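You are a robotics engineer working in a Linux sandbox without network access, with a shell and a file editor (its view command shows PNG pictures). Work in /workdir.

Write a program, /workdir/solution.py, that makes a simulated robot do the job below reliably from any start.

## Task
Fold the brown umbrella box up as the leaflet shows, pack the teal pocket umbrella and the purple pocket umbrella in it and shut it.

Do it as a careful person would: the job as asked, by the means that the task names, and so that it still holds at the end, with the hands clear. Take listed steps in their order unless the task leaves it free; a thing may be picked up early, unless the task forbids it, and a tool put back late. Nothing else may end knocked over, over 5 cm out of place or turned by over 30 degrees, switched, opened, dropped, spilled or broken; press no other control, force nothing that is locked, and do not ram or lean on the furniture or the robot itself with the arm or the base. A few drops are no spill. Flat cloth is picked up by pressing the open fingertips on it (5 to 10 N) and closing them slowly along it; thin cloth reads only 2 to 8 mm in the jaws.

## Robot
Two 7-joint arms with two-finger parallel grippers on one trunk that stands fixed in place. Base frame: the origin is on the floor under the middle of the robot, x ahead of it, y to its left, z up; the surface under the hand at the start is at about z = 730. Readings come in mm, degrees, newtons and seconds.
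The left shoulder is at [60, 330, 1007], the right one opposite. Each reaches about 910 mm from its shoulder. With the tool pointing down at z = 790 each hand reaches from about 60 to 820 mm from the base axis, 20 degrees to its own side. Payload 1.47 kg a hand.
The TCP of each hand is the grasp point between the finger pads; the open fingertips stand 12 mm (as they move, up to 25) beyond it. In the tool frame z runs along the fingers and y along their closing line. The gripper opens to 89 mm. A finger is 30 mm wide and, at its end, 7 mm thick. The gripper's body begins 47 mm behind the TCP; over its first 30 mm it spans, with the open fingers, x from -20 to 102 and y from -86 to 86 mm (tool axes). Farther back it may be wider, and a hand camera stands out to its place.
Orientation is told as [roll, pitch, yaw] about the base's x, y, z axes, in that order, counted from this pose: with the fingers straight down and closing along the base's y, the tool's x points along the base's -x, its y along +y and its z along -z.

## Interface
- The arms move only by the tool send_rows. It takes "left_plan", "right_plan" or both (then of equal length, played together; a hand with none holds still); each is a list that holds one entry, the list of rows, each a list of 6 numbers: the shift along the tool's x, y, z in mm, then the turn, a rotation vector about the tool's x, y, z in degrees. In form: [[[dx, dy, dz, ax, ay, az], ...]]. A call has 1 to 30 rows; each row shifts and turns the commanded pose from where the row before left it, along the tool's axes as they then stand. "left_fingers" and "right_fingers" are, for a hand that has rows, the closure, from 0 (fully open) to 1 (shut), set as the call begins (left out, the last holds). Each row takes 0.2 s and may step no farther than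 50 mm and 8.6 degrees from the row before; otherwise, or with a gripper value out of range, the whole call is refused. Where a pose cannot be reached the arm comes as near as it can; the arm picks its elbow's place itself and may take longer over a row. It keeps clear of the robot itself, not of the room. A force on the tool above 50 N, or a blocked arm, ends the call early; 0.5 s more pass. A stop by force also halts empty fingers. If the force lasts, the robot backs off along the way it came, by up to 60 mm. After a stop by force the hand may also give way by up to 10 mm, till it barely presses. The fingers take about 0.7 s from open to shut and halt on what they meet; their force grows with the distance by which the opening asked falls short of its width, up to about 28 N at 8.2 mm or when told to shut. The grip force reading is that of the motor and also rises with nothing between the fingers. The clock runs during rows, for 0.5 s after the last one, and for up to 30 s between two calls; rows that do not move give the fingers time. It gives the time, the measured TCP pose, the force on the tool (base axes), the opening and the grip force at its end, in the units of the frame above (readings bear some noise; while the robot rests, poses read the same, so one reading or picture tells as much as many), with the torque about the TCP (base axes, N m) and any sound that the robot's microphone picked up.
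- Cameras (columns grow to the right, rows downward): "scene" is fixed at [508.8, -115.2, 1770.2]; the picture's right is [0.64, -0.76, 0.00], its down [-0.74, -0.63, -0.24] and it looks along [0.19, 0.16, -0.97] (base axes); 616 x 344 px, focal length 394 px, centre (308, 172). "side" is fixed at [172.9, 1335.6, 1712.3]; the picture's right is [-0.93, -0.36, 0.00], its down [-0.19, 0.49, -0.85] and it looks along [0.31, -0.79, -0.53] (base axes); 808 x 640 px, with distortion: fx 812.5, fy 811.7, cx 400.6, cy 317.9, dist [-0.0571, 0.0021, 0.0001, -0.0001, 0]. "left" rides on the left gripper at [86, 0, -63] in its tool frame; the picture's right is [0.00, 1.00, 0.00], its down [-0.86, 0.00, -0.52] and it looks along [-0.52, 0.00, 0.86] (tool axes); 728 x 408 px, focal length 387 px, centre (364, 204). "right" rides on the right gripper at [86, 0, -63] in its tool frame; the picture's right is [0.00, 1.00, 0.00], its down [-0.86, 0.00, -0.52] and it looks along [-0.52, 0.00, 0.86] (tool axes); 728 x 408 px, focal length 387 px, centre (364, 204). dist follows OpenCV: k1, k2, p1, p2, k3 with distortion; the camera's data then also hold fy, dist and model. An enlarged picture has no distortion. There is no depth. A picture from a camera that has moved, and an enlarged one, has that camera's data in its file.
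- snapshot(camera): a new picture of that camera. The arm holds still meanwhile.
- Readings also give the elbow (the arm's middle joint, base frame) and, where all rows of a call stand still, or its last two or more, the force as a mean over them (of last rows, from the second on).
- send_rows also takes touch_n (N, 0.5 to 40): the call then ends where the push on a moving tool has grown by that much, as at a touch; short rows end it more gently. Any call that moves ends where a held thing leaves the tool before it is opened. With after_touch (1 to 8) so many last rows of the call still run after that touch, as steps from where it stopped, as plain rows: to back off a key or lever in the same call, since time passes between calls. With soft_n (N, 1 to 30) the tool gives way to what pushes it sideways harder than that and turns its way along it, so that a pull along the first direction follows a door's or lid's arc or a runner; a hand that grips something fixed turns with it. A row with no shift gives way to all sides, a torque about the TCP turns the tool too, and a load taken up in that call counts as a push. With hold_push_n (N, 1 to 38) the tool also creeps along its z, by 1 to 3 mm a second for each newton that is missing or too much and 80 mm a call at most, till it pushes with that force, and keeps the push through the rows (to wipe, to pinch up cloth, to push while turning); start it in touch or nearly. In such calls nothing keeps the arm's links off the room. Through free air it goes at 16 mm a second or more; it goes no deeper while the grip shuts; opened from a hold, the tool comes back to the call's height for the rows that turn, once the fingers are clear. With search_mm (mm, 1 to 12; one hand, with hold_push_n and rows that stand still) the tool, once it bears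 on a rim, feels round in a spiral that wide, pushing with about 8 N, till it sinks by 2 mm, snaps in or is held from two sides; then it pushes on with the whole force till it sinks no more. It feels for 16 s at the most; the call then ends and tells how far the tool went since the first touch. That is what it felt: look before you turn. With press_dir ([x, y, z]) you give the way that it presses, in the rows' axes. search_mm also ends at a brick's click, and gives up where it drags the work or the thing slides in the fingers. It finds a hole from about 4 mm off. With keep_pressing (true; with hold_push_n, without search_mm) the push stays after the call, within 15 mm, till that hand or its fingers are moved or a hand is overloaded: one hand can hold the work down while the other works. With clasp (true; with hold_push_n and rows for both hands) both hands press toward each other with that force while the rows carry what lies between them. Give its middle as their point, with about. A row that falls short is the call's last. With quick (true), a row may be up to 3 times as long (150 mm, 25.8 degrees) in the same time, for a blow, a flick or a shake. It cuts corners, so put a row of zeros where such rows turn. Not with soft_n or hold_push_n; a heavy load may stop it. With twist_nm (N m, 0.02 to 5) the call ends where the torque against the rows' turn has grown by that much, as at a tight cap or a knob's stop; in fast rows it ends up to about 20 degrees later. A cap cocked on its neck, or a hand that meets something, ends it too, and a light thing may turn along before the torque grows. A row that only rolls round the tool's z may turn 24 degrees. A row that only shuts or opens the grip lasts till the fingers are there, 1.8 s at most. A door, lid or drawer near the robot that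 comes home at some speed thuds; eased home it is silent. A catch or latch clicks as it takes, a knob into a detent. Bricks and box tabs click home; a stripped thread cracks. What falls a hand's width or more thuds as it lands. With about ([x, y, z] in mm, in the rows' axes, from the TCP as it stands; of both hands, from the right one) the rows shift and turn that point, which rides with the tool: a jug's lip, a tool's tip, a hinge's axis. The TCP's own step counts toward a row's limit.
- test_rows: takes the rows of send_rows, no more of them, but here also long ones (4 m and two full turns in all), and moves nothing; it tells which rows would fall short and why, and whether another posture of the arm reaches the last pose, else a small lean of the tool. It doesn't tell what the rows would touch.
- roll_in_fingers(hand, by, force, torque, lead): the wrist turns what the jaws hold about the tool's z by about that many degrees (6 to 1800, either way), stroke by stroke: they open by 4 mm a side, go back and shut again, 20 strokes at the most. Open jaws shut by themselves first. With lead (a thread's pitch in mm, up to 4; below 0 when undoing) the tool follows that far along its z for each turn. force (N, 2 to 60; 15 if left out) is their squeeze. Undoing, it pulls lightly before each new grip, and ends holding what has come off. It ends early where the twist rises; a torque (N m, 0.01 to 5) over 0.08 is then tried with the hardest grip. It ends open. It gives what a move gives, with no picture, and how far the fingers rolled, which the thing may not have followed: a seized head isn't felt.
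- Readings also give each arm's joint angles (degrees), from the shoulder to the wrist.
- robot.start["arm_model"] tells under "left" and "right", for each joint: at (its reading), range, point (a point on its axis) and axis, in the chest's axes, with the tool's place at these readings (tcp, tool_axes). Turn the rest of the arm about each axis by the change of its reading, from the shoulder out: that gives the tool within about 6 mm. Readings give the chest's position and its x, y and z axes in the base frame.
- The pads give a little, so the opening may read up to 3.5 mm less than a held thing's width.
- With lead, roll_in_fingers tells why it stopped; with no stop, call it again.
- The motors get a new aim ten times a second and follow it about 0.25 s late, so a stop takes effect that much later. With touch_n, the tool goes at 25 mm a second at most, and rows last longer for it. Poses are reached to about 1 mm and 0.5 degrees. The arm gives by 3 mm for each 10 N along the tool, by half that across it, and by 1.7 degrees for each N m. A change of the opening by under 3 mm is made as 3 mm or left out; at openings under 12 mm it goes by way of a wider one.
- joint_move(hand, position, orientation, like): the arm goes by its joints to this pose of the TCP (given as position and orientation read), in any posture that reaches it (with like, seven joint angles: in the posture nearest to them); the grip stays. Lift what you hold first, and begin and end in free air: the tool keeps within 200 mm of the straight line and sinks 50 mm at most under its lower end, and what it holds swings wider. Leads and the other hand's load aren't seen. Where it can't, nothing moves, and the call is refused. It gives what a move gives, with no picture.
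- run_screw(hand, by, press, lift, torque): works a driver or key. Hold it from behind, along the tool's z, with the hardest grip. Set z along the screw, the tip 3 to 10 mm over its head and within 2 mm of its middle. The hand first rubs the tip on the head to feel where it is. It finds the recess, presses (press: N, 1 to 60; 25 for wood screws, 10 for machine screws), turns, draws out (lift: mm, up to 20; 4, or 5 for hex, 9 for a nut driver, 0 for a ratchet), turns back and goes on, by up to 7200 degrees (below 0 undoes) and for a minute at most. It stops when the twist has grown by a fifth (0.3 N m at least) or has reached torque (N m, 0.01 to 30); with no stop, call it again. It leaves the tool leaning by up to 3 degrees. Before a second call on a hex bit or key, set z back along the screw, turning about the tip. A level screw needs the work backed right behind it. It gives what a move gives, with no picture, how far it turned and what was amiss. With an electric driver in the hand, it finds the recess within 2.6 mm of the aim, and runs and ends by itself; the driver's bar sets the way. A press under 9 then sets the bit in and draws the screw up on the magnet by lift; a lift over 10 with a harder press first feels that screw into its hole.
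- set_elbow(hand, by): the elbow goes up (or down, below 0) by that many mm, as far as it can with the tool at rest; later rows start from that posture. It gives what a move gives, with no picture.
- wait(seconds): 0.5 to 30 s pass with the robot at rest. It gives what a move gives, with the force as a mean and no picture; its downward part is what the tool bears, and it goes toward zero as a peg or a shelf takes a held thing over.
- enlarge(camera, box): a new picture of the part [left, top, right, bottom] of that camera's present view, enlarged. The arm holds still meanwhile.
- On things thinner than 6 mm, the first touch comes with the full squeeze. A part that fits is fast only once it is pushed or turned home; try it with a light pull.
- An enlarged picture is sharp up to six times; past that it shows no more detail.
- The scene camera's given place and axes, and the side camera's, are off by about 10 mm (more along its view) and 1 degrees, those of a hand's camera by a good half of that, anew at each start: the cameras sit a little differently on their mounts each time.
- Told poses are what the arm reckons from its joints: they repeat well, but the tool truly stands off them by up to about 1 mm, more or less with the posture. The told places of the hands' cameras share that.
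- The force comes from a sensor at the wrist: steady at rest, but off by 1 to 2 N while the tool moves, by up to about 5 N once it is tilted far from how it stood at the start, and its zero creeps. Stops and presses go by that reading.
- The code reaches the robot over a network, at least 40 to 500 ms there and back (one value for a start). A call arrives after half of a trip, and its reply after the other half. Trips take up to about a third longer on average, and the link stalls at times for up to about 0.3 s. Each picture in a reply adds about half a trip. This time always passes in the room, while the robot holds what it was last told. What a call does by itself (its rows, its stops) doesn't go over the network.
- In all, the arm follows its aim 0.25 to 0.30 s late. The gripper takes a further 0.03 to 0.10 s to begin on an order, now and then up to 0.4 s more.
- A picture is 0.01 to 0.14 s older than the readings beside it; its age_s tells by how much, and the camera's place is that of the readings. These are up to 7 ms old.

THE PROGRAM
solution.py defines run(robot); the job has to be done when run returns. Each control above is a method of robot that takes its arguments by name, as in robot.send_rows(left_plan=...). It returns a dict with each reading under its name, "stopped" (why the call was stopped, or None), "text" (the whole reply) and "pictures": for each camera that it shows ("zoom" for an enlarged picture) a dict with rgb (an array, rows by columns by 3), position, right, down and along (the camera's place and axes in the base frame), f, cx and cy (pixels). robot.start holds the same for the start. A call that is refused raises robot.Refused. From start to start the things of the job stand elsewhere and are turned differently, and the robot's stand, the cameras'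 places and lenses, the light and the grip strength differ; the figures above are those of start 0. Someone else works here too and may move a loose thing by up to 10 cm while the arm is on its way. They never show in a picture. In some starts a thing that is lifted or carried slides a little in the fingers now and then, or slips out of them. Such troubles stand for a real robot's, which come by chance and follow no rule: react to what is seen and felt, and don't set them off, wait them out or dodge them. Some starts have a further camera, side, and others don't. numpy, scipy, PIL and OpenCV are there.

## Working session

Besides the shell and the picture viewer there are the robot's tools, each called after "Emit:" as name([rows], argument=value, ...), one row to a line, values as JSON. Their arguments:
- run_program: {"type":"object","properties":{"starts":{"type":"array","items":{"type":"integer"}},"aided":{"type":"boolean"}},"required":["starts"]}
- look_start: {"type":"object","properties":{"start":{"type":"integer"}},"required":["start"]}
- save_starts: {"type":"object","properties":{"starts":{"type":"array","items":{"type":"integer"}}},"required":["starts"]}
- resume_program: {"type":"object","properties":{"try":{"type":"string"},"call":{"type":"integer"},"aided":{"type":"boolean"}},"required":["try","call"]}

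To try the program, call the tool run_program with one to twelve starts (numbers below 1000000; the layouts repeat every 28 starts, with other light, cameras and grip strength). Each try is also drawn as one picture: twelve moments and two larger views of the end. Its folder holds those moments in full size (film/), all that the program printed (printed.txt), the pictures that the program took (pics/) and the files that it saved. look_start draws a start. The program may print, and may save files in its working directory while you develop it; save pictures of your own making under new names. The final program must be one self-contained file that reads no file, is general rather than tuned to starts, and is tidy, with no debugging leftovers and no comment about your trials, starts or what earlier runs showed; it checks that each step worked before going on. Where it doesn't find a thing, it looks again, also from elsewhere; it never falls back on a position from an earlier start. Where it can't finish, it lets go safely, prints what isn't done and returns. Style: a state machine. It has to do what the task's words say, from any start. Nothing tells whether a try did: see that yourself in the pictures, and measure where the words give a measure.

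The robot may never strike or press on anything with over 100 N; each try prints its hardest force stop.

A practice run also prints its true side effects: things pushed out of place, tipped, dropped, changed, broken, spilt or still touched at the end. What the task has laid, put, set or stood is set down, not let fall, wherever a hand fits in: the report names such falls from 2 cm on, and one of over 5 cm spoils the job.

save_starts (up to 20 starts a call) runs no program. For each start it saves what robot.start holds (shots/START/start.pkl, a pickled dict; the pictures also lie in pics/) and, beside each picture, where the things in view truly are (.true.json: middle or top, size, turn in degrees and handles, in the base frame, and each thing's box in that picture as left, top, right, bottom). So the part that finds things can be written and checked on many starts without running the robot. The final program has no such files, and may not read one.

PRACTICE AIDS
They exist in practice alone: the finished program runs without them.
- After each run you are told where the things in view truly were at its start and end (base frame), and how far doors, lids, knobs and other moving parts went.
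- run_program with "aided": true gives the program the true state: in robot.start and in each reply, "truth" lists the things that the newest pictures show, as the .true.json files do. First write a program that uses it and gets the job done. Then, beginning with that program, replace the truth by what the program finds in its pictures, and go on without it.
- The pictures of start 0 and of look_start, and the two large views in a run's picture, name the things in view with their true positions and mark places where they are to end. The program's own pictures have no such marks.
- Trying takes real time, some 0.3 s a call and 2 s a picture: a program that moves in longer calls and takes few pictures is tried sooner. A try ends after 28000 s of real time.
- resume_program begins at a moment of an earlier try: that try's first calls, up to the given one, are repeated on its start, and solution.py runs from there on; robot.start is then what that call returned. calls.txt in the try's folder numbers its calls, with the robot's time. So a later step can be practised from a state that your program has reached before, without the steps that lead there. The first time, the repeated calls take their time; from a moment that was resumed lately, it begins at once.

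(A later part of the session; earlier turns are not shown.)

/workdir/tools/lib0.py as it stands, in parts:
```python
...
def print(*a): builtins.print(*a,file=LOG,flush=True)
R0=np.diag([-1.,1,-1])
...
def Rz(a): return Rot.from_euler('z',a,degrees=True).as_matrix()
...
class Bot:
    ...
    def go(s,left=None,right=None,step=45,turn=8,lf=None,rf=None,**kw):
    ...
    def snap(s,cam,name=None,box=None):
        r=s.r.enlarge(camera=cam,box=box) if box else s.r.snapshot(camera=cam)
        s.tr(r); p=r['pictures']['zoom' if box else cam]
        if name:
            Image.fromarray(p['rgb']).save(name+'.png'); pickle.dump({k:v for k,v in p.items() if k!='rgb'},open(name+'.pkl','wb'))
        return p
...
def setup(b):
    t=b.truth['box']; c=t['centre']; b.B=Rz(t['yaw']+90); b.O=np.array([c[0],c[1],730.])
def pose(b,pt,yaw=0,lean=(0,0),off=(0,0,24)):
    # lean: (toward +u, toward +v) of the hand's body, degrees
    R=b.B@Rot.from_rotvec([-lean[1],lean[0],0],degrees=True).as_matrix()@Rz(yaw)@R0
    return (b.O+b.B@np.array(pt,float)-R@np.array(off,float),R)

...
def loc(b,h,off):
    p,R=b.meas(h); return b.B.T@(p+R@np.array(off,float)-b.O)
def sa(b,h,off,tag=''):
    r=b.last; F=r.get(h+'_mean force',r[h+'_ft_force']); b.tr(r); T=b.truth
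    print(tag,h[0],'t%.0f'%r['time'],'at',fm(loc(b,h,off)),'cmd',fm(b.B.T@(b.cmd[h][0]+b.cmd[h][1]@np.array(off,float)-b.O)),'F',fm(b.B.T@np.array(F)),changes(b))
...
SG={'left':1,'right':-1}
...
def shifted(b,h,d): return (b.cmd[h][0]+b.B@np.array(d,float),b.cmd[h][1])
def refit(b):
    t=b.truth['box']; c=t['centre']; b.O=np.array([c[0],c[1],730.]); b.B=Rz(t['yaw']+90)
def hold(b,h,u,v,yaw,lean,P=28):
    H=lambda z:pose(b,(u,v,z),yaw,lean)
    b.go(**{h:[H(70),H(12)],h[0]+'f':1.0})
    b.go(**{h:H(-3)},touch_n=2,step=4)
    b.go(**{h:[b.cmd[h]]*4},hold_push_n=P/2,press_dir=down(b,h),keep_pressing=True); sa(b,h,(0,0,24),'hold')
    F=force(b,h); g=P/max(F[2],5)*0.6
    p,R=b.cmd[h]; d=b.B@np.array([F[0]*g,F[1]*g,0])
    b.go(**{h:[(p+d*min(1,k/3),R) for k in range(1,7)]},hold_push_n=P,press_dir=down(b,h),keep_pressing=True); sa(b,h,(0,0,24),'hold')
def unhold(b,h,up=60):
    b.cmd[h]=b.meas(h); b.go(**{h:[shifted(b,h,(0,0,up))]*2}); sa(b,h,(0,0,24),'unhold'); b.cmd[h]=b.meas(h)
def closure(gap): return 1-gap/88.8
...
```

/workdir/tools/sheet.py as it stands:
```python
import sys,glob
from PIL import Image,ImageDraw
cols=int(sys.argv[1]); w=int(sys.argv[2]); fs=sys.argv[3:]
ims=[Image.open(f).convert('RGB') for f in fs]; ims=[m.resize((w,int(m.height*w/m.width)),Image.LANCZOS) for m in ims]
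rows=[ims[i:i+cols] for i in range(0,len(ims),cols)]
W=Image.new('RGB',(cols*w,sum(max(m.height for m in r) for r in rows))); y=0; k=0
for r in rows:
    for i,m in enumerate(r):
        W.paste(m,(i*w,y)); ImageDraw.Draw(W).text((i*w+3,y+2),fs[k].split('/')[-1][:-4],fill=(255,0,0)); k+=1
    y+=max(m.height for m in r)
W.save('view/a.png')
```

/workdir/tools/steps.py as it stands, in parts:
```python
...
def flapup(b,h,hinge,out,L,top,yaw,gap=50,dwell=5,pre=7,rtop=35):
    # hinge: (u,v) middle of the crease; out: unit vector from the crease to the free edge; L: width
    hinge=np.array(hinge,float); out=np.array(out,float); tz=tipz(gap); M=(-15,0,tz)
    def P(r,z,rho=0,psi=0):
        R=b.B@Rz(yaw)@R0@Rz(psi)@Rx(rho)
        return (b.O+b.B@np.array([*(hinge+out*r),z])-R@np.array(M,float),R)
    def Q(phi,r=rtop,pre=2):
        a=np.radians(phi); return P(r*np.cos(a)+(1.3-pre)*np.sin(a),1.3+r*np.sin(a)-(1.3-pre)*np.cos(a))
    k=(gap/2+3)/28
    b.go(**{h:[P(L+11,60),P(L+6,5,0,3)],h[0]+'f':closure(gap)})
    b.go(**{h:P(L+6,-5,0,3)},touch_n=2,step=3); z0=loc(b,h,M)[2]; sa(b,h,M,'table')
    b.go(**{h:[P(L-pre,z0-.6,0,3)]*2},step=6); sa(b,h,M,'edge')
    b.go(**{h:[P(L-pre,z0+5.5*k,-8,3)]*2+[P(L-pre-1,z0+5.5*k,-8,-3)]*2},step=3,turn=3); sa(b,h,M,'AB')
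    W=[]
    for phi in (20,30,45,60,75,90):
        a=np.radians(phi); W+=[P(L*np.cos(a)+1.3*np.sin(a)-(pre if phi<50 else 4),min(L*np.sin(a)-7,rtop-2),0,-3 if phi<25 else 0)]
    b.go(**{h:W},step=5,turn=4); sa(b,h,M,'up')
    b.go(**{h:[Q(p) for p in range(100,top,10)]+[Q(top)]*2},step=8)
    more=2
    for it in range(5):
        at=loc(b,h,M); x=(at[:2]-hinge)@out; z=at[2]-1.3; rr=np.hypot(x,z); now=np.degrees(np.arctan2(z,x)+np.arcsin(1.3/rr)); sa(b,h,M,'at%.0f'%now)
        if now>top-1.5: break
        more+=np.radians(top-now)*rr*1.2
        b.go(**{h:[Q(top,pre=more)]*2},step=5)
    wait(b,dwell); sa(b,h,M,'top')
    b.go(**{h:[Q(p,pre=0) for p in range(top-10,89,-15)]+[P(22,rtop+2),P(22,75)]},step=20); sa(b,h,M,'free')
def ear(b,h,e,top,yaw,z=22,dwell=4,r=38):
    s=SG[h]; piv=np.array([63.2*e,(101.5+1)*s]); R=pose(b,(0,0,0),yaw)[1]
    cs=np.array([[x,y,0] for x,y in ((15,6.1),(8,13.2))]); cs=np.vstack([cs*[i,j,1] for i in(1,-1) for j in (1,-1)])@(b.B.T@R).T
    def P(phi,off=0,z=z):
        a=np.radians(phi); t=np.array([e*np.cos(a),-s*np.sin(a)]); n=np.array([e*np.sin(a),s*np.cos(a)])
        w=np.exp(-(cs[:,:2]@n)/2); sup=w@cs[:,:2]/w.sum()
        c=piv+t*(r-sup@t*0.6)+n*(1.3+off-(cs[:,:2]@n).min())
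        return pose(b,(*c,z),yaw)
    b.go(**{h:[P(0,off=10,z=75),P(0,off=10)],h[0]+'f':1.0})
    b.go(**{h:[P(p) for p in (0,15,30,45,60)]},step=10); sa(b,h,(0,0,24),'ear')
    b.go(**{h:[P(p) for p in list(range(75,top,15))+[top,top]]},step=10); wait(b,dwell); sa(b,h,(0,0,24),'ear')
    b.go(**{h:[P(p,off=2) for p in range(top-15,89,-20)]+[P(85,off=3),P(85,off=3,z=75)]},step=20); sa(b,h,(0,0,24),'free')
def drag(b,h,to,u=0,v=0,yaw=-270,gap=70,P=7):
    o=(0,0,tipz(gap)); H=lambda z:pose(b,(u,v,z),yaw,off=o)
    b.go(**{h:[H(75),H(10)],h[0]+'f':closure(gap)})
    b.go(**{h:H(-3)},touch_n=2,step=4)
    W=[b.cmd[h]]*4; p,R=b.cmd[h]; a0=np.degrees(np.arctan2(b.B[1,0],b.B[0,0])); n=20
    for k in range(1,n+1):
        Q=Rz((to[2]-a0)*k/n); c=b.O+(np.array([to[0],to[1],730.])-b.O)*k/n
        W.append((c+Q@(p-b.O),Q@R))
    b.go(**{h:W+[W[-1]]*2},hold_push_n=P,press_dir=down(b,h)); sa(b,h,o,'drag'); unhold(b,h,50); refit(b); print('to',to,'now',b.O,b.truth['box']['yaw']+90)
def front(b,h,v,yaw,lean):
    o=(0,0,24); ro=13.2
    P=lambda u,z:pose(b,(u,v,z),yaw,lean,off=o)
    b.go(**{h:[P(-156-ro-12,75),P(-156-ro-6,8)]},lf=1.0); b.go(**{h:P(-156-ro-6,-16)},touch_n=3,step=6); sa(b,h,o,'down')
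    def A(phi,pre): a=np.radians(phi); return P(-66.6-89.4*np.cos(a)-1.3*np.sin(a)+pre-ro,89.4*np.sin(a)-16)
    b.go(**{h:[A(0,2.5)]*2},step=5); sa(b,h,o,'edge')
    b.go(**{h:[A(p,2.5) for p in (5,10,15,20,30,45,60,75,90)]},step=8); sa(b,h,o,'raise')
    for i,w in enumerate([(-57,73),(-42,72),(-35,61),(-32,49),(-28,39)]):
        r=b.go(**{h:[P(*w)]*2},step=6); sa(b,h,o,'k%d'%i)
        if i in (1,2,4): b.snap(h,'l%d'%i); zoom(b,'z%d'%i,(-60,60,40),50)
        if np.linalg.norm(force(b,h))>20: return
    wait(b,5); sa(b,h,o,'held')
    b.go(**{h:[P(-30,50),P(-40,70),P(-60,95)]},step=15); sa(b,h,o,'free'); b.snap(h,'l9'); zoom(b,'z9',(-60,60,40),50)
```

Emit:
run_program(starts=[6,0], aided=true)

```text
start 6: the program ran to its end; ended at 184 s after 89 calls; force stops 3, the hardest at 58 N; side effects: umbrella box is still touched; picture: runs/020_start6/film.png
truly, at the start (base frame, mm): brown umbrella box middle [475.0, 56.0, 731.0], turned -90.0 degrees; teal pocket umbrella middle [526.0, 321.0, 744.0], turned -71.0 degrees; brown umbrella box inside top [476.0, 56.0, 733.0], turned -90.0 degrees; purple pocket umbrella middle [518.0, -217.0, 744.0], turned -91.0 degrees; brown umbrella box right side middle [474.0, -67.0, 731.0], turned to 0.0 degrees (shut 90.0, open 0.0); brown umbrella box right front ear middle [384.0, -66.0, 731.0], turned to -0.0 degrees (shut 90.0, open 0.0); brown umbrella box left front ear middle [385.0, 180.0, 731.0], turned to -0.0 degrees (shut 90.0, open 0.0); brown umbrella box right back ear middle [561.0, -67.0, 731.0], turned to 0.0 degrees (shut 90.0, open 0.0); brown umbrella box left side middle [475.0, 180.0, 731.0], turned to 0.0 degrees (shut 90.0, open 0.0); brown umbrella box front wall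 middle [386.0, 57.0, 731.0], turned to -0.0 degrees (shut 90.0, open 0.0); brown umbrella box left back ear middle [563.0, 179.0, 731.0], turned to 0.0 degrees (shut 90.0, open 0.0); brown umbrella box wall top middle [361.0, 57.0, 731.0], turned to -0.0 degrees (shut 90.0, open 0.0); brown umbrella box inner wall middle [337.0, 57.0, 731.0], turned to 0.0 degrees (shut 90.0, open 0.0); brown umbrella box right lid wing middle [648.0, -58.0, 731.0], turned to 0.0 degrees (shut 90.0, open 0.0); brown umbrella box back wall middle [563.0, 56.0, 731.0], turned to -0.0 degrees (shut 90.0, open 0.0); brown umbrella box left lid wing middle [649.0, 168.0, 731.0], turned to 0.0 degrees (shut 90.0, open 0.0)
truly, at the end (base frame, mm): brown umbrella box middle [486.0, 56.0, 731.0], turned -77.0 degrees; teal pocket umbrella middle [526.0, 321.0, 744.0], turned -71.0 degrees; brown umbrella box inside top [488.0, 56.0, 733.0], turned -77.0 degrees; purple pocket umbrella middle [518.0, -217.0, 744.0], turned -91.0 degrees; brown umbrella box back wall middle [572.0, 75.0, 731.0], turned to 0.0 degrees (shut 90.0, open 0.0); brown umbrella box right side middle [508.0, -42.0, 753.0], turned to 93.7 degrees (shut 90.0, open 0.0); brown umbrella box right back ear middle [591.0, -39.0, 754.0], turned to -40.4 degrees (shut 90.0, open 0.0); brown umbrella box front wall middle [400.0, 36.0, 732.0], turned to 0.8 degrees (shut 90.0, open 0.0); brown umbrella box left front ear middle [375.0, 140.0, 753.0], turned to -13.7 degrees (shut 90.0, open 0.0); brown umbrella box left side middle [464.0, 153.0, 753.0], turned to 93.5 degrees (shut 90.0, open 0.0); brown umbrella box wall top middle [376.0, 31.0, 732.0], turned to 0.7 degrees (shut 90.0, open 0.0); brown umbrella box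 left back ear middle [548.0, 178.0, 753.0], turned to -12.8 degrees (shut 90.0, open 0.0); brown umbrella box lid middle [653.0, 94.0, 731.0], turned to -0.0 degrees (shut 90.0, open 0.0); brown umbrella box inner wall middle [352.0, 25.0, 733.0], turned to 0.4 degrees (shut 90.0, open 0.0); brown umbrella box right front ear middle [423.0, -69.0, 753.0], turned to -15.8 degrees (shut 90.0, open 0.0); brown umbrella box right lid wing middle [681.0, -16.0, 732.0], turned to 0.2 degrees (shut 90.0, open 0.0)
truly, parts that move: brown umbrella box right side turns from 90 (shut) to 0 (open) degrees: 0 at the start, 0 to 158.9 on the way, 93.7 at the end; brown umbrella box right front ear turns from 90 (shut) to 0 (open) degrees: -0 at the start, -73 to 6.3 on the way, -15.8 at the end; brown umbrella box left front ear turns from 90 (shut) to 0 (open) degrees: -0 at the start, -70.8 to -0 on the way, -13.7 at the end; brown umbrella box right back ear turns from 90 (shut) to 0 (open) degrees: 0 at the start, -72.9 to 0.1 on the way, -40.4 at the end; brown umbrella box left side turns from 90 (shut) to 0 (open) degrees: 0 at the start, 0 to 158.2 on the way, 93.5 at the end; brown umbrella box front wall turns from 90 (shut) to 0 (open) degrees: -0 at the start, -4.3 to 2.3 on the way, 0.8 at the end; brown umbrella box left back ear turns from 90 (shut) to 0 (open) degrees: 0 at the start, -70.7 to 6.7 on the way, -12.8 at the end; brown umbrella box wall top turns from 90 (shut) to 0 (open) degrees: -0 at the start, -0.1 to 1.1 on the way, 0.7 at the end

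start 0: the program ran to its end; ended at 201 s after 88 calls; force stops 0; side effects: umbrella box is still touched; picture: runs/020_start0/film.png
truly, at the start (base frame, mm): brown umbrella box middle [607.0, -7.0, 731.0], turned -61.0 degrees; teal pocket umbrella middle [596.0, 279.0, 744.0], turned -105.0 degrees; brown umbrella box inside top [608.0, -6.0, 733.0], turned -61.0 degrees; purple pocket umbrella middle [606.0, -276.0, 744.0], turned -72.0 degrees; brown umbrella box inner wall middle [487.0, -74.0, 731.0], turned to 0.0 degrees (shut 90.0, open 0.0); brown umbrella box wall top middle [508.0, -62.0, 731.0], turned to -0.0 degrees (shut 90.0, open 0.0); brown umbrella box left front ear middle [468.0, 57.0, 731.0], turned to -0.0 degrees (shut 90.0, open 0.0); brown umbrella box left side middle [546.0, 101.0, 731.0], turned to 0.0 degrees (shut 90.0, open 0.0); brown umbrella box front wall middle [530.0, -50.0, 731.0], turned to -0.0 degrees (shut 90.0, open 0.0); brown umbrella box right front ear middle [588.0, -158.0, 731.0], turned to -0.0 degrees (shut 90.0, open 0.0); brown umbrella box left back ear middle [623.0, 143.0, 731.0], turned to 0.0 degrees (shut 90.0, open 0.0); brown umbrella box right side middle [667.0, -114.0, 731.0], turned to 0.0 degrees (shut 90.0, open 0.0); brown umbrella box left lid wing middle [703.0, 177.0, 731.0], turned to 0.0 degrees (shut 90.0, open 0.0); brown umbrella box back wall middle [684.0, 37.0, 731.0], turned to -0.0 degrees (shut 90.0, open 0.0); brown umbrella box right back ear middle [743.0, -71.0, 731.0], turned to 0.0 degrees (shut 90.0, open 0.0); brown umbrella box lid middle [756.0, 77.0, 731.0], turned to -0.0 degrees (shut 90.0, open 0.0)
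truly, at the end (base frame, mm): brown umbrella box middle [571.0, -7.0, 731.0], turned -71.0 degrees; teal pocket umbrella middle [596.0, 279.0, 744.0], turned -105.0 degrees; brown umbrella box inside top [573.0, -6.0, 733.0], turned -71.0 degrees; purple pocket umbrella middle [606.0, -276.0, 744.0], turned -72.0 degrees; brown umbrella box back wall middle [655.0, 22.0, 731.0], turned to 0.2 degrees (shut 90.0, open 0.0); brown umbrella box right back ear middle [687.0, -74.0, 753.0], turned to -0.9 degrees (shut 90.0, open 0.0); brown umbrella box right side middle [604.0, -102.0, 753.0], turned to 90.3 degrees (shut 90.0, open 0.0); brown umbrella box front wall middle [488.0, -35.0, 732.0], turned to 1.1 degrees (shut 90.0, open 0.0); brown umbrella box wall top middle [464.0, -43.0, 732.0], turned to 0.1 degrees (shut 90.0, open 0.0); brown umbrella box lid middle [733.0, 49.0, 732.0], turned to -0.1 degrees (shut 90.0, open 0.0); brown umbrella box inner wall middle [441.0, -51.0, 733.0], turned to 0.8 degrees (shut 90.0, open 0.0); brown umbrella box right lid wing middle [773.0, -57.0, 732.0], turned to 0.2 degrees (shut 90.0, open 0.0); brown umbrella box right front ear middle [520.0, -135.0, 753.0], turned to -7.9 degrees (shut 90.0, open 0.0); brown umbrella box left front ear middle [446.0, 80.0, 732.0], turned to 1.2 degrees (shut 90.0, open 0.0); brown umbrella box left back ear middle [614.0, 138.0, 732.0], turned to 0.6 degrees (shut 90.0, open 0.0); brown umbrella box left side middle [531.0, 110.0, 732.0], turned to 0.3 degrees (shut 90.0, open 0.0)
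truly, parts that move: brown umbrella box inner wall turns from 90 (shut) to 0 (open) degrees: 0 at the start, 0 to 0.8 on the way, 0.8 at the end; brown umbrella box wall top turns from 90 (shut) to 0 (open) degrees: -0 at the start, -0.3 to 0.1 on the way, 0.1 at the end; brown umbrella box left front ear turns from 90 (shut) to 0 (open) degrees: -0 at the start, -0 to 1.4 on the way, 1.2 at the end; brown umbrella box left side turns from 90 (shut) to 0 (open) degrees: 0 at the start, 0 to 0.3 on the way, 0.3 at the end; brown umbrella box front wall turns from 90 (shut) to 0 (open) degrees: -0 at the start, -0.1 to 1.2 on the way, 1.1 at the end; brown umbrella box right front ear turns from 90 (shut) to 0 (open) degrees: -0 at the start, -55.6 to -0 on the way, -7.9 at the end; brown umbrella box left back ear turns from 90 (shut) to 0 (open) degrees: 0 at the start, 0 to 0.6 on the way, 0.6 at the end; brown umbrella box right side turns from 90 (shut) to 0 (open) degrees: 0 at the start, 0 to 153.8 on the way, 90.3 at the end
```

```bash
cd /workdir; for d in $(ls runs|tail -2); do echo $d; grep -v -E '^(hold|table|edge|ear)' runs/$d/log.txt; done; python3 tools/sheet.py 4 450 runs/020_start6/z?.png runs/020_start0/z?.png
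```

```text
020_start0
NOTE ['right hand out of reach, approached as far as the arm can: row 11 (row 11: the arm is stretched; short by 6.0 mm and 1.0 degrees)']
drag r t16 at -44.3,26.7,2.0 cmd -49.0,27.1,2.9 F 2.5,-0.4,7.3 box=-27,13,1/23/0
to (np.float64(551.0), np.float64(-7.0), 0) now [577.  -9. 730.] 23.0
NOTE ['left hand out of reach, approached as far as the arm can: row 19 (row 19: joint 7 at its end (1 is at the shoulder); short by 3.0 mm and 2.0 degrees)']
AB l t41 at 10.9,151.4,41.3 cmd 0.0,136.5,21.0 F 0.2,0.4,0.0 
up l t45 at 15.1,113.5,52.8 cmd 0.0,98.8,33.0 F 0.1,0.2,-0.4 
at114 l t47 at 17.8,86.5,38.0 cmd 0.0,71.1,18.7 F 0.2,0.1,-0.5 
at160 l t50 at 19.3,71.9,13.3 cmd 0.0,56.2,-6.1 F 0.4,0.5,-0.2 
top l t57 at 19.2,72.0,13.4 cmd 0.0,56.2,-6.1 F 0.6,0.3,-0.2 
free l t60 at 11.9,138.3,95.4 cmd -0.0,123.5,75.0 F 0.1,0.1,0.0 
AB r t76 at -1.1,-144.0,4.5 cmd -0.0,-136.5,5.4 F -0.2,-7.6,-1.3 rs=10 box=0,2,1/22/0
up r t80 at 0.4,-102.1,34.3 cmd -0.0,-98.8,33.0 F -0.2,-2.8,1.3 rs=89
at140 r t82 at 1.2,-76.2,24.2 cmd -0.0,-71.1,18.7 F -0.6,-4.0,7.2 rbe=-6 rfe=-6 rs=138
at146 r t84 at 1.2,-73.8,21.5 cmd 0.0,-67.8,13.2 F -2.5,-4.8,12.0 rbe=-19 rfe=-19 rs=144
at149 r t85 at 1.7,-72.8,19.9 cmd -0.0,-66.7,11.4 F -2.7,-4.7,12.3 rbe=-28 rfe=-28 rs=147
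top r t93 at 1.8,-70.5,17.3 cmd -0.0,-66.7,11.4 F -1.9,-3.9,10.2 rbe=-56 rfe=-56 rs=154
free r t96 at 0.0,-123.9,75.7 cmd 0.0,-123.5,75.0 F 0.1,0.6,-0.3 rbe=-26 rfe=-26 rs=90
free r t110 at -85.3,-67.7,75.3 cmd -84.5,-67.3,75.0 F 0.6,0.4,-0.6 rbe=-26 rfe=-8 rs=90 box=-1,4,1/21/0
free r t126 at 84.6,-66.9,74.7 cmd 84.5,-67.3,75.0 F 0.0,0.5,-0.3 
NOTE ['left hand out of reach, approached as far as the arm can: row 1 (row 1: joint 7 at its end (1 is at the shoulder); short by 17.0 mm and 4.0 degrees)']
NOTE ['left hand out of reach, approached as far as the arm can: row 1 (row 1: joint 7 at its end (1 is at the shoulder); short by 8.0 mm and 2.0 degrees)']
NOTE ['left hand out of reach, approached as far as the arm can: row 1 (row 1: joint 7 at its end (1 is at the shoulder); short by 8.0 mm and 2.0 degrees)']
NOTE ['left hand out of reach, approached as far as the arm can: row 1 (row 1: joint 7 at its end (1 is at the shoulder); short by 16.0 mm and 6.0 degrees)']
free l t144 at 34.6,74.5,70.2 cmd 34.6,74.5,70.2 F 0.6,0.6,0.2 
free l t158 at -84.2,66.7,75.0 cmd -84.5,67.3,75.0 F 0.4,0.3,0.2 
down l t173 at -175.4,24.7,2.1 cmd -175.2,25.0,2.1 F 0.5,0.0,0.1 box=0,0,1/19/0
raise l t179 at -79.0,24.6,73.6 cmd -78.6,25.0,73.4 F 0.7,0.5,-0.4 
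k0 l t181 at -57.8,24.8,72.8 cmd -57.0,25.0,73.0 F 0.1,0.4,0.2 
k1 l t182 at -42.9,24.9,72.0 cmd -42.0,25.0,72.0 F 0.2,-0.2,-0.1 
k2 l t186 at -35.9,24.8,61.8 cmd -35.0,25.0,61.0 F -0.2,0.2,0.3 
k3 l t189 at -32.9,24.7,49.9 cmd -32.0,25.0,49.0 F 0.0,0.0,0.2 
k4 l t190 at -30.1,25.0,42.3 cmd -28.0,25.0,39.0 F 0.4,-0.1,-0.1 
held l t198 at -30.3,24.9,42.4 cmd -28.0,25.0,39.0 F 0.5,-0.0,-0.1 
free l t200 at -61.8,25.6,97.6 cmd -60.0,25.0,95.0 F 0.3,0.3,0.1 
020_start6
drag r t19 at -52.0,0.4,3.1 cmd -56.0,0.0,3.9 F 3.0,-0.2,6.7 box=-28,2,1/-1/0
to (np.float64(419.0), np.float64(56.0), 0) now [447.  58. 730.] -1.0
AB l t34 at -0.7,143.3,4.6 cmd 0.0,136.5,5.8 F 0.3,12.7,-0.9 ls=10 box=0,-1,1/0/0
up l t38 at 0.1,101.0,33.3 cmd 0.0,98.8,33.0 F 1.1,3.6,-0.1 ls=91
at146 l t40 at 0.4,74.3,21.4 cmd -0.0,70.0,16.6 F -4.0,9.5,12.2 lbe=-20 lfe=-20 ls=144
at152 l t42 at 0.7,72.0,18.3 cmd -0.0,67.7,12.0 F -4.6,10.2,15.1 lbe=-40 lfe=-40 ls=150
top l t49 at 0.6,69.7,14.8 cmd -0.0,67.7,12.0 F -2.2,6.2,8.4 lbe=-71 lfe=-71 ls=158 box=0,-2,1/0/0
free l t52 at -0.7,123.3,74.7 cmd 0.0,123.5,75.0 F -0.2,0.2,-0.3 lbe=-39 lfe=-39 ls=93
AB r t66 at 0.6,-144.4,4.9 cmd 0.0,-136.5,6.3 F -0.8,-10.8,2.0 rs=10
up r t70 at 0.3,-101.4,32.7 cmd 0.0,-98.8,33.0 F 0.7,-3.7,1.6 rs=92
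at145 r t72 at 1.1,-75.7,20.8 cmd 0.0,-70.0,16.6 F -3.4,-11.4,12.1 rbe=-21 rfe=-21 rs=145
at153 r t73 at 1.2,-73.4,17.4 cmd 0.0,-67.6,11.9 F -4.2,-12.2,13.8 rbe=-45 rfe=-45 rs=152
top r t81 at 0.9,-71.5,14.4 cmd 0.0,-67.6,11.9 F -2.0,-9.1,8.7 rbe=-73 rfe=-73 rs=159 box=0,1,1/0/0
free r t84 at -0.1,-124.0,74.6 cmd 0.0,-123.5,75.0 F -0.1,0.3,-0.1 rbe=-40 rfe=-40 rs=94
free r t97 at -84.3,-66.9,75.1 cmd -84.5,-67.3,75.0 F -0.1,0.4,0.3 rfe=-7 rs=94 box=29,15,1/13/0
free r t112 at 84.0,-67.8,74.3 cmd 84.5,-67.3,75.0 F -0.3,0.4,-0.4 rbe=-40 rfe=-16 rs=94 box=29,14,1/13/0
free l t134 at 84.3,67.2,74.9 cmd 84.5,67.3,75.0 F 0.2,0.4,-0.2 
NOTE ['stopped in row 7 (left hand): the force on the tool passed its limit at 53 N (the readings are from after the stop); the commanded pose is now the measured one']
NOTE ['stopped in row 4 (left hand): the force on the tool passed its limit at 58 N (the readings are from after the stop); the commanded pose is now the measured one']
free l t148 at -84.2,67.3,73.9 cmd -84.5,67.3,75.0 F 0.1,-0.1,-0.1 bw=0 fw=1 lfe=-14 ls=94 lid=0 box=4,-18,2/13/0
down l t159 at -175.4,25.8,3.0 cmd -175.2,25.0,3.0 F -0.2,0.9,2.1 box=0,0,1/13/0
NOTE ['stopped in row 6 (left hand): the force on the tool passed its limit at 57 N (the readings are from after the stop); the commanded pose is now the measured one']
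raise l t166 at -79.1,25.7,73.1 cmd -78.6,25.0,73.4 F 0.0,0.1,-0.3 box=1,1,1/13/0
k0 l t167 at -57.8,25.0,72.5 cmd -57.0,25.0,73.0 F 0.1,-0.2,-0.2 
k1 l t169 at -42.9,25.2,72.1 cmd -42.0,25.0,72.0 F -0.1,-0.1,-0.3 
k2 l t171 at -35.6,25.1,60.8 cmd -35.0,25.0,61.0 F -0.1,-0.2,0.3 
k3 l t174 at -33.1,25.2,48.7 cmd -32.0,25.0,49.0 F -0.0,-0.2,0.1 
k4 l t175 at -28.6,25.5,39.3 cmd -28.0,25.0,39.0 F -0.2,0.1,0.0 
held l t182 at -28.7,25.5,39.3 cmd -28.0,25.0,39.0 F -0.2,0.1,-0.1 
free l t183 at -60.7,25.3,95.0 cmd -60.0,25.0,95.0 F 0.2,-0.0,-0.5 
```

```bash
cd /workdir
python3 - <<'E'
s=open('tools/steps.py').read()
a=s.index("    more=2\n"); z=s.index("    b.go(**{h:[Q(p,pre=0)")
s=s[:a]+"""    more=2; t0=None
    for it in range(12):
        at=loc(b,h,M); x=(at[:2]-hinge)@out; z=at[2]-1.3; rr=np.hypot(x,z); now=np.degrees(np.arctan2(z,x)+np.arcsin(1.3/rr)); sa(b,h,M,'at%.0f'%now)
        if now>top-2.5 and t0 is None: t0=b.last['time']
        if t0 and b.last['time']-t0>dwell: break
        more+=np.radians(top-now)*rr*1.2*(abs(top-now)>1)
        b.go(**{h:[Q(top,pre=more)]*(6 if t0 else 2)},step=5)
"""+s[z:]
s=s.replace("b.go(**{h:[P(0,off=10,z=75),P(0,off=10)],h[0]+'f':1.0})","b.go(**{h:[P(-25,off=8,z=75),P(-25,off=8)],h[0]+'f':1.0})").replace("for p in (0,15,30,45,60)]","for p in (-15,0,15,30,45,60)]").replace("(101.5+1)*s","(101.5+2)*s")
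a=s.index("def drag("); z=s.index("def front(")
s=s[:a]+'''def carry(b,h,s,to,yaw,u=0,n=1):
    H=lambda z:pose(b,(u,102.5*s,z),yaw,off=(0,0,24))
    b.go(**{h:[H(85),H(18)],h[0]+'f':closure(40)})
    r=b.go(**{h:[H(18)]*4,h[0]+'f':1.0}); print('gap',r[h+'_finger_gap'])
    p,R=b.cmd[h]; a0=np.degrees(np.arctan2(b.B[1,0],b.B[0,0])); W=[]
    for k in range(1,11):
        Q=Rz((to[2]-a0)*k/10); c=b.O+(np.array([to[0],to[1],730.])-b.O)*k/10
        W.append((c+Q@(p-b.O),Q@R))
    b.go(**{h:W+[W[-1]]}); sa(b,h,(0,0,24),'carried')
    b.go(**{h:[b.cmd[h]]*2,h[0]+'f':closure(40)}); b.go(**{h:shifted(b,h,(0,0,70))}); refit(b); print('to',to,'now',b.O,b.truth['box']['yaw']+90)
def nudge(b,h,yaw):
    s=SG[h]; P=lambda v,z:pose(b,(0,s*v,z),yaw,off=(-15,0,24))
    b.go(**{h:[P(120,75),P(118,28),P(100,28),P(100,28),P(100,28),P(115,28),P(115,75)]},step=15); sa(b,h,(-15,0,24),'nudged')
'''+s[z:]
open('tools/steps.py','w').write(s)
E
cat > exp.py <<'E'
def run(robot):
    b=Bot(robot); setup(b); var=b.O[0]>500; top=141 if var else 145
    W=lambda y,a:(np.array([450.,y,950]),Rz(a)@R0)
    b.go(right=[W(-300,y) for y in (-90,-180,-270)],left=[W(300,y) for y in (90,180,270)],rf=1.0,lf=1.0)
    b.snap('scene'); to=(b.O[0]-56,b.O[1],0)
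    hold(b,'right',0,-45,-270,(0,-20),gap=0)
    flapup(b,'left',(0,101.5),(0,1),43,top,270,dwell=6); unhold(b,'right'); b.go(right=pose(b,(0,-200,100),-270)); refit(b)
    carry(b,'left',1,to,180)
    hold(b,'left',0,45,270,(0,20),gap=0)
    flapup(b,'right',(0,-101.5),(0,-1),43,top,-270,dwell=6)
    ear(b,'right',-1,135,-270); ear(b,'right',1,160,-270); nudge(b,'right',-270)
    hold(b,'right',47,-25,-270,(0,-25),gap=0); unhold(b,'left')
    ear(b,'left',1,160,270); ear(b,'left',-1,135,270); nudge(b,'left',270)
    b.snap('left','h0'); refit(b)
    b.go(left=pose(b,(-150,60,90),270))
    front(b,'left',25,270,(0,10))
E
cat tools/lib0.py tools/steps.py exp.py > solution.py
```

```text
(no output)
```

Emit:
run_program(starts=[6,0], aided=true)

```text
start 6: the program ran to its end; ended at 181 s after 87 calls; force stops 0; side effects: umbrella box is still touched; umbrella box inner is still touched; picture: runs/021_start6/film.png
truly, at the start (base frame, mm): brown umbrella box middle [475.0, 56.0, 731.0], turned -90.0 degrees; teal pocket umbrella middle [526.0, 321.0, 744.0], turned -71.0 degrees; brown umbrella box inside top [476.0, 56.0, 733.0], turned -90.0 degrees; purple pocket umbrella middle [518.0, -217.0, 744.0], turned -91.0 degrees; brown umbrella box right side middle [474.0, -67.0, 731.0], turned to 0.0 degrees (shut 90.0, open 0.0); brown umbrella box right front ear middle [384.0, -66.0, 731.0], turned to -0.0 degrees (shut 90.0, open 0.0); brown umbrella box left front ear middle [385.0, 180.0, 731.0], turned to -0.0 degrees (shut 90.0, open 0.0); brown umbrella box right back ear middle [561.0, -67.0, 731.0], turned to 0.0 degrees (shut 90.0, open 0.0); brown umbrella box left side middle [475.0, 180.0, 731.0], turned to 0.0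 degrees (shut 90.0, open 0.0); brown umbrella box front wall middle [386.0, 57.0, 731.0], turned to -0.0 degrees (shut 90.0, open 0.0); brown umbrella box left back ear middle [563.0, 179.0, 731.0], turned to 0.0 degrees (shut 90.0, open 0.0); brown umbrella box wall top middle [361.0, 57.0, 731.0], turned to -0.0 degrees (shut 90.0, open 0.0); brown umbrella box inner wall middle [337.0, 57.0, 731.0], turned to 0.0 degrees (shut 90.0, open 0.0); brown umbrella box right lid wing middle [648.0, -58.0, 731.0], turned to 0.0 degrees (shut 90.0, open 0.0); brown umbrella box back wall middle [563.0, 56.0, 731.0], turned to -0.0 degrees (shut 90.0, open 0.0); brown umbrella box left lid wing middle [649.0, 168.0, 731.0], turned to 0.0 degrees (shut 90.0, open 0.0)
truly, at the end (base frame, mm): brown umbrella box middle [422.0, 57.0, 731.0], turned -91.0 degrees; teal pocket umbrella middle [526.0, 321.0, 744.0], turned -71.0 degrees; brown umbrella box inside top [424.0, 57.0, 733.0], turned -91.0 degrees; purple pocket umbrella middle [518.0, -217.0, 744.0], turned -91.0 degrees; brown umbrella box inner wall middle [387.0, 58.0, 781.0], turned to 21.5 degrees (shut 90.0, open 0.0); brown umbrella box right back ear middle [483.0, -26.0, 758.0], turned to 91.4 degrees (shut 90.0, open 0.0); brown umbrella box wall top middle [363.0, 58.0, 776.0], turned to 53.8 degrees (shut 90.0, open 0.0); brown umbrella box back wall middle [510.0, 56.0, 731.0], turned to 0.3 degrees (shut 90.0, open 0.0); brown umbrella box front wall middle [358.0, 58.0, 753.0], turned to 96.4 degrees (shut 90.0, open 0.0); brown umbrella box left front ear middle [375.0, 142.0, 757.0], turned to 124.0 degrees (shut 90.0, open 0.0); brown umbrella box right side middle [420.0, -49.0, 753.0], turned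 to 77.1 degrees (shut 90.0, open 0.0); brown umbrella box left side middle [423.0, 163.0, 753.0], turned to 77.9 degrees (shut 90.0, open 0.0); brown umbrella box right front ear middle [374.0, -27.0, 757.0], turned to 128.2 degrees (shut 90.0, open 0.0); brown umbrella box left back ear middle [486.0, 139.0, 757.0], turned to 91.0 degrees (shut 90.0, open 0.0); brown umbrella box lid middle [593.0, 55.0, 732.0], turned to -0.1 degrees (shut 90.0, open 0.0); brown umbrella box right lid wing middle [594.0, -58.0, 732.0], turned to 0.0 degrees (shut 90.0, open 0.0)
truly, parts that move: brown umbrella box right side turns from 90 (shut) to 0 (open) degrees: 0 at the start, 0 to 146.2 on the way, 77.1 at the end; brown umbrella box right front ear turns from 90 (shut) to 0 (open) degrees: -0 at the start, -27.9 to 138.5 on the way, 128.2 at the end; brown umbrella box left front ear turns from 90 (shut) to 0 (open) degrees: -0 at the start, -24.9 to 134.7 on the way, 124 at the end; brown umbrella box right back ear turns from 90 (shut) to 0 (open) degrees: 0 at the start, -27.9 to 157.5 on the way, 91.4 at the end; brown umbrella box left side turns from 90 (shut) to 0 (open) degrees: 0 at the start, 0 to 145 on the way, 77.9 at the end; brown umbrella box front wall turns from 90 (shut) to 0 (open) degrees: -0 at the start, -0.1 to 96.6 on the way, 96.4 at the end; brown umbrella box left back ear turns from 90 (shut) to 0 (open) degrees: 0 at the start, -24.9 to 157.3 on the way, 91 at the end; brown umbrella box wall top turns from 90 (shut) to 0 (open) degrees: -0 at the start, -0.2 to 53.9 on the way, 53.8 at the end

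start 0: the program ran to its end; ended at 206 s after 89 calls; force stops 0; side effects: umbrella box is still touched; picture: runs/021_start0/film.png
truly, at the start (base frame, mm): brown umbrella box middle [607.0, -7.0, 731.0], turned -61.0 degrees; teal pocket umbrella middle [596.0, 279.0, 744.0], turned -105.0 degrees; brown umbrella box inside top [608.0, -6.0, 733.0], turned -61.0 degrees; purple pocket umbrella middle [606.0, -276.0, 744.0], turned -72.0 degrees; brown umbrella box inner wall middle [487.0, -74.0, 731.0], turned to 0.0 degrees (shut 90.0, open 0.0); brown umbrella box wall top middle [508.0, -62.0, 731.0], turned to -0.0 degrees (shut 90.0, open 0.0); brown umbrella box left front ear middle [468.0, 57.0, 731.0], turned to -0.0 degrees (shut 90.0, open 0.0); brown umbrella box left side middle [546.0, 101.0, 731.0], turned to 0.0 degrees (shut 90.0, open 0.0); brown umbrella box front wall middle [530.0, -50.0, 731.0], turned to -0.0 degrees (shut 90.0, open 0.0); brown umbrella box right front ear middle [588.0, -158.0, 731.0], turned to -0.0 degrees (shut 90.0, open 0.0); brown umbrella box left back ear middle [623.0, 143.0, 731.0], turned to 0.0 degrees (shut 90.0, open 0.0); brown umbrella box right side middle [667.0, -114.0, 731.0], turned to 0.0 degrees (shut 90.0, open 0.0); brown umbrella box left lid wing middle [703.0, 177.0, 731.0], turned to 0.0 degrees (shut 90.0, open 0.0); brown umbrella box back wall middle [684.0, 37.0, 731.0], turned to -0.0 degrees (shut 90.0, open 0.0); brown umbrella box right back ear middle [743.0, -71.0, 731.0], turned to 0.0 degrees (shut 90.0, open 0.0); brown umbrella box lid middle [756.0, 77.0, 731.0], turned to -0.0 degrees (shut 90.0, open 0.0)
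truly, at the end (base frame, mm): brown umbrella box middle [555.0, -7.0, 731.0], turned -90.0 degrees; teal pocket umbrella middle [596.0, 279.0, 744.0], turned -105.0 degrees; brown umbrella box inside top [557.0, -7.0, 733.0], turned -90.0 degrees; purple pocket umbrella middle [606.0, -276.0, 744.0], turned -72.0 degrees; brown umbrella box right back ear middle [617.0, -94.0, 761.0], turned to 91.5 degrees (shut 90.0, open 0.0); brown umbrella box inner wall middle [476.0, -6.0, 797.0], turned to 1.4 degrees (shut 90.0, open 0.0); brown umbrella box back wall middle [643.0, -7.0, 731.0], turned to 0.3 degrees (shut 90.0, open 0.0); brown umbrella box wall top middle [470.0, -6.0, 773.0], turned to 39.1 degrees (shut 90.0, open 0.0); brown umbrella box right side middle [555.0, -116.0, 751.0], turned to 67.2 degrees (shut 90.0, open 0.0); brown umbrella box front wall middle [479.0, -6.0, 751.0], turned to 63.4 degrees (shut 90.0, open 0.0); brown umbrella box left front ear middle [494.0, 79.0, 762.0], turned to 94.7 degrees (shut 90.0, open 0.0); brown umbrella box right front ear middle [494.0, -91.0, 762.0], turned to 94.8 degrees (shut 90.0, open 0.0); brown umbrella box left back ear middle [618.0, 81.0, 761.0], turned to 91.5 degrees (shut 90.0, open 0.0); brown umbrella box lid middle [726.0, -7.0, 732.0], turned to -0.2 degrees (shut 90.0, open 0.0); brown umbrella box left side middle [555.0, 103.0, 751.0], turned to 67.0 degrees (shut 90.0, open 0.0); brown umbrella box right lid wing middle [729.0, -120.0, 732.0], turned to 0.0 degrees (shut 90.0, open 0.0)
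truly, parts that move: brown umbrella box inner wall turns from 90 (shut) to 0 (open) degrees: 0 at the start, 0 to 12.2 on the way, 1.4 at the end; brown umbrella box wall top turns from 90 (shut) to 0 (open) degrees: -0 at the start, -0 to 69.6 on the way, 39.1 at the end; brown umbrella box left front ear turns from 90 (shut) to 0 (open) degrees: -0 at the start, -13.7 to 159.9 on the way, 94.7 at the end; brown umbrella box left side turns from 90 (shut) to 0 (open) degrees: 0 at the start, 0 to 140.9 on the way, 67 at the end; brown umbrella box front wall turns from 90 (shut) to 0 (open) degrees: -0 at the start, -0.1 to 108.9 on the way, 63.4 at the end; brown umbrella box right front ear turns from 90 (shut) to 0 (open) degrees: -0 at the start, -16.3 to 160 on the way, 94.8 at the end; brown umbrella box left back ear turns from 90 (shut) to 0 (open) degrees: 0 at the start, -13.6 to 157.3 on the way, 91.5 at the end; brown umbrella box right side turns from 90 (shut) to 0 (open) degrees: 0 at the start, 0 to 141.8 on the way, 67.2 at the end
```

```bash
cd /workdir; for d in $(ls runs|tail -2); do echo $d; grep -v -E '^(hold|table|edge|ear|up|AB)' runs/$d/log.txt; done; python3 tools/sheet.py 4 450 runs/021_start6/z?.png runs/021_start0/z?.png
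```

```text
021_start0
at140 l t31 at 0.3,77.3,23.7 cmd -0.0,73.9,22.8 F -0.9,8.4,4.0 lbe=-7 lfe=-7 ls=138
at142 l t33 at 0.4,76.2,22.9 cmd 0.0,73.2,22.0 F -0.9,8.4,4.6 lbe=-13 lfe=-13 ls=141 box=1,-3,1/29/0
at142 l t35 at 0.5,76.1,22.8 cmd 0.0,73.2,22.0 F -0.8,8.0,4.3 lbe=-14 lfe=-14
at142 l t37 at 0.5,76.1,22.8 cmd 0.0,73.2,22.0 F -0.7,7.9,4.3 
at142 l t39 at 0.4,76.2,23.0 cmd -0.0,73.7,22.6 F -0.2,6.8,3.4 
free l t42 at -0.5,122.8,73.7 cmd 0.0,123.5,75.0 F 0.4,-0.0,-0.1 lbe=0 lfe=0 ls=83
gap 2.8
carried l t55 at 0.6,116.6,18.1 cmd 1.2,117.7,18.0 F 0.7,-0.5,-0.3 ls=90 box=-48,27,2/0/0
to (np.float64(551.0), np.float64(-7.0), 0) now [552.  -8. 730.] 0.0
at138 r t80 at -0.1,-77.8,24.6 cmd 0.0,-73.9,22.8 F -1.9,-6.2,4.5 rbe=-6 rfe=-6 rs=138
at141 r t82 at 0.3,-76.7,23.1 cmd 0.0,-72.4,21.0 F -2.3,-6.3,5.9 rbe=-13 rfe=-13 rs=141
at142 r t84 at 0.3,-76.4,22.8 cmd 0.0,-72.4,21.0 F -2.1,-5.8,5.5 rbe=-15 rfe=-15 rs=142
at142 r t86 at 0.3,-76.3,22.8 cmd 0.0,-72.4,21.0 F -2.0,-5.7,5.5 rbe=-16 rfe=-16
at142 r t88 at 0.3,-76.3,22.7 cmd 0.0,-72.4,21.0 F -1.9,-5.6,5.3 
free r t90 at -0.4,-123.7,74.1 cmd 0.0,-123.5,75.0 F -0.1,0.4,-0.5 rbe=-4 rfe=-4 rs=83
free r t105 at -85.0,-68.2,75.2 cmd -84.5,-68.3,75.0 F 0.0,0.6,-0.5 rfe=77 rs=81
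free r t121 at 84.1,-68.9,73.7 cmd 84.5,-68.3,75.0 F 0.0,0.0,-0.6 rbe=92
nudged r t126 at -0.7,-114.9,75.1 cmd 0.0,-115.0,75.0 F -0.4,0.7,-0.1 rs=84
free l t151 at 83.9,68.3,74.7 cmd 84.5,68.3,75.0 F 0.4,0.7,0.0 lbe=92
free l t166 at -85.4,68.7,74.4 cmd -84.5,68.3,75.0 F 0.4,0.3,0.1 lfe=77 ls=81
nudged l t172 at -0.3,115.1,74.2 cmd 0.0,115.0,75.0 F 0.3,0.2,-0.5 ls=83
down l t178 at -175.2,24.8,-16.2 cmd -175.2,25.0,-16.0 F 0.3,0.5,0.1 
raise l t183 at -79.5,25.4,73.0 cmd -78.6,25.0,73.4 F -1.5,0.7,-1.4 fw=85 iw=6 lfe=88 ls=79 rfe=88 rs=78 wt=7
k0 l t185 at -60.5,24.7,71.8 cmd -57.0,25.0,73.0 F -4.6,0.5,-0.4 fw=94 iw=10 lfe=112 ls=78 rfe=111 wt=13
k1 l t187 at -45.3,23.7,71.7 cmd -42.0,25.0,72.0 F -5.0,0.0,0.8 fw=99 iw=12 lfe=129 ls=72 rfe=142 rs=77 wt=20 box=1,0,1/0/0
k2 l t190 at -35.6,23.7,64.8 cmd -35.0,25.0,61.0 F -2.8,0.4,4.6 fw=103 lfe=137 ls=68 rfe=148 rs=72 wt=32
k3 l t194 at -29.1,23.6,56.0 cmd -32.0,25.0,49.0 F -0.5,0.7,8.3 fw=105 iw=11 lfe=143 ls=67 rfe=146 rs=67 wt=48
k4 l t195 at -25.6,23.7,46.3 cmd -28.0,25.0,39.0 F -1.2,-0.2,9.1 fw=108 iw=9 lfe=160 ls=66 rfe=160 rs=66 wt=68
held l t202 at -24.7,23.7,45.4 cmd -28.0,25.0,39.0 F 1.0,-1.0,7.1 fw=109 iw=7 ls=63 rs=63 wt=70
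free l t204 at -60.7,24.9,95.5 cmd -60.0,25.0,95.0 F 0.4,0.4,-0.3 fw=64 iw=1 lfe=95 ls=67 rfe=95 rs=67 wt=39
021_start6
at141 l t28 at 0.1,76.1,23.7 cmd 0.0,72.4,20.8 F -2.5,7.7,7.3 lbe=-10 lfe=-10 ls=140
at145 l t30 at 0.3,74.7,21.9 cmd 0.0,70.7,18.4 F -3.0,8.1,8.6 lbe=-19 lfe=-19 ls=143 box=1,-1,1/0/0
at146 l t31 at 0.3,74.3,21.2 cmd 0.0,70.7,18.4 F -2.8,7.4,7.8 lbe=-24 lfe=-24 ls=145
at146 l t33 at 0.3,74.1,21.1 cmd 0.0,70.7,18.4 F -2.5,6.9,7.3 lbe=-25 lfe=-25
at146 l t36 at 2.9,73.7,22.0 cmd 0.0,71.3,19.1 F 0.4,6.2,7.8 lbe=-22 lfe=-22 ls=144
free l t39 at -0.5,122.5,73.8 cmd 0.0,123.5,75.0 F -0.1,-0.1,0.2 lbe=-10 lfe=-10 ls=85
gap 2.7
carried l t50 at -56.1,102.3,16.6 cmd -56.0,103.5,18.0 F -0.1,0.0,-0.3 ls=90 box=-56,1,2/0/0
to (np.float64(419.0), np.float64(56.0), 0) now [419.  56. 730.] 0.0
at141 r t72 at 1.1,-76.8,22.8 cmd 0.0,-72.4,20.8 F -1.4,-9.4,7.5 rbe=-12 rfe=-12 rs=141
at145 r t73 at 1.5,-75.7,21.1 cmd 0.0,-70.9,18.7 F -2.8,-10.3,9.4 rbe=-22 rfe=-22 rs=144
at147 r t75 at 1.2,-75.0,20.3 cmd 0.0,-70.9,18.7 F -2.5,-9.4,8.3 rbe=-28 rfe=-28 rs=146
at146 r t77 at 1.2,-75.0,20.4 cmd 0.0,-71.6,19.6 F -1.9,-8.1,7.1 box=1,1,1/0/0
at146 r t79 at 1.1,-75.2,20.8 cmd 0.0,-72.2,20.4 F -1.1,-6.4,4.9 rbe=-27 rfe=-27 rs=145
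at146 r t81 at 1.2,-75.2,20.8 cmd 0.0,-72.2,20.4 F -1.1,-6.3,4.9 
free r t83 at 0.3,-123.1,75.2 cmd 0.0,-123.5,75.0 F -0.2,0.3,-0.4 rbe=-12 rfe=-12 rs=86
free r t98 at -84.6,-68.3,74.1 cmd -84.5,-68.3,75.0 F -0.1,0.1,-0.1 rfe=80 rs=82
free r t113 at 84.3,-68.6,74.8 cmd 84.5,-68.3,75.0 F -0.3,0.2,-0.1 rbe=91 rs=79
nudged r t118 at -0.2,-114.6,74.8 cmd 0.0,-115.0,75.0 F -0.2,0.2,-0.5 rs=86
free l t140 at 84.8,68.9,74.7 cmd 84.5,68.3,75.0 F 0.0,-0.2,-0.1 lbe=91
free l t155 at -84.4,68.7,75.2 cmd -84.5,68.3,75.0 F -0.1,-0.2,-0.3 lfe=77 ls=81
nudged l t160 at 0.9,114.8,75.0 cmd 0.0,115.0,75.0 F 0.3,0.1,-0.1 ls=85
down l t166 at -176.0,25.3,-14.8 cmd -175.2,25.0,-16.0 F 0.1,-0.1,-0.3 
raise l t171 at -80.5,25.9,73.7 cmd -78.6,25.0,73.4 F -2.2,0.0,-1.0 fw=84 iw=6 lfe=88 ls=80 rfe=88 rs=82 wt=7
k0 l t173 at -60.1,25.4,72.9 cmd -57.0,25.0,73.0 F -5.2,0.0,-0.3 fw=93 iw=11 lfe=107 ls=79 rfe=115 wt=14 box=1,0,1/-1/0
k1 l t174 at -45.2,25.7,72.8 cmd -42.0,25.0,72.0 F -6.1,-0.6,1.1 fw=95 iw=13 lfe=118 ls=78 rfe=131 rs=81 wt=26 box=1,1,1/-1/0
k2 l t177 at -36.0,25.6,63.1 cmd -35.0,25.0,61.0 F -4.6,0.1,2.9 fw=96 iw=12 ls=76 rs=80 wt=47 box=2,1,1/-1/0
k3 l t179 at -32.7,25.4,57.5 cmd -32.0,25.0,49.0 F -8.4,3.2,16.8 fw=97 iw=14 lfe=121 rfe=134 rs=78 wt=54
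k4 l t180 at -31.8,25.2,54.9 cmd -28.0,25.0,39.0 F -21.1,5.5,36.2 iw=21 lfe=123 ls=77 rfe=131 rs=77 wt=53 box=2,0,1/-1/0
```

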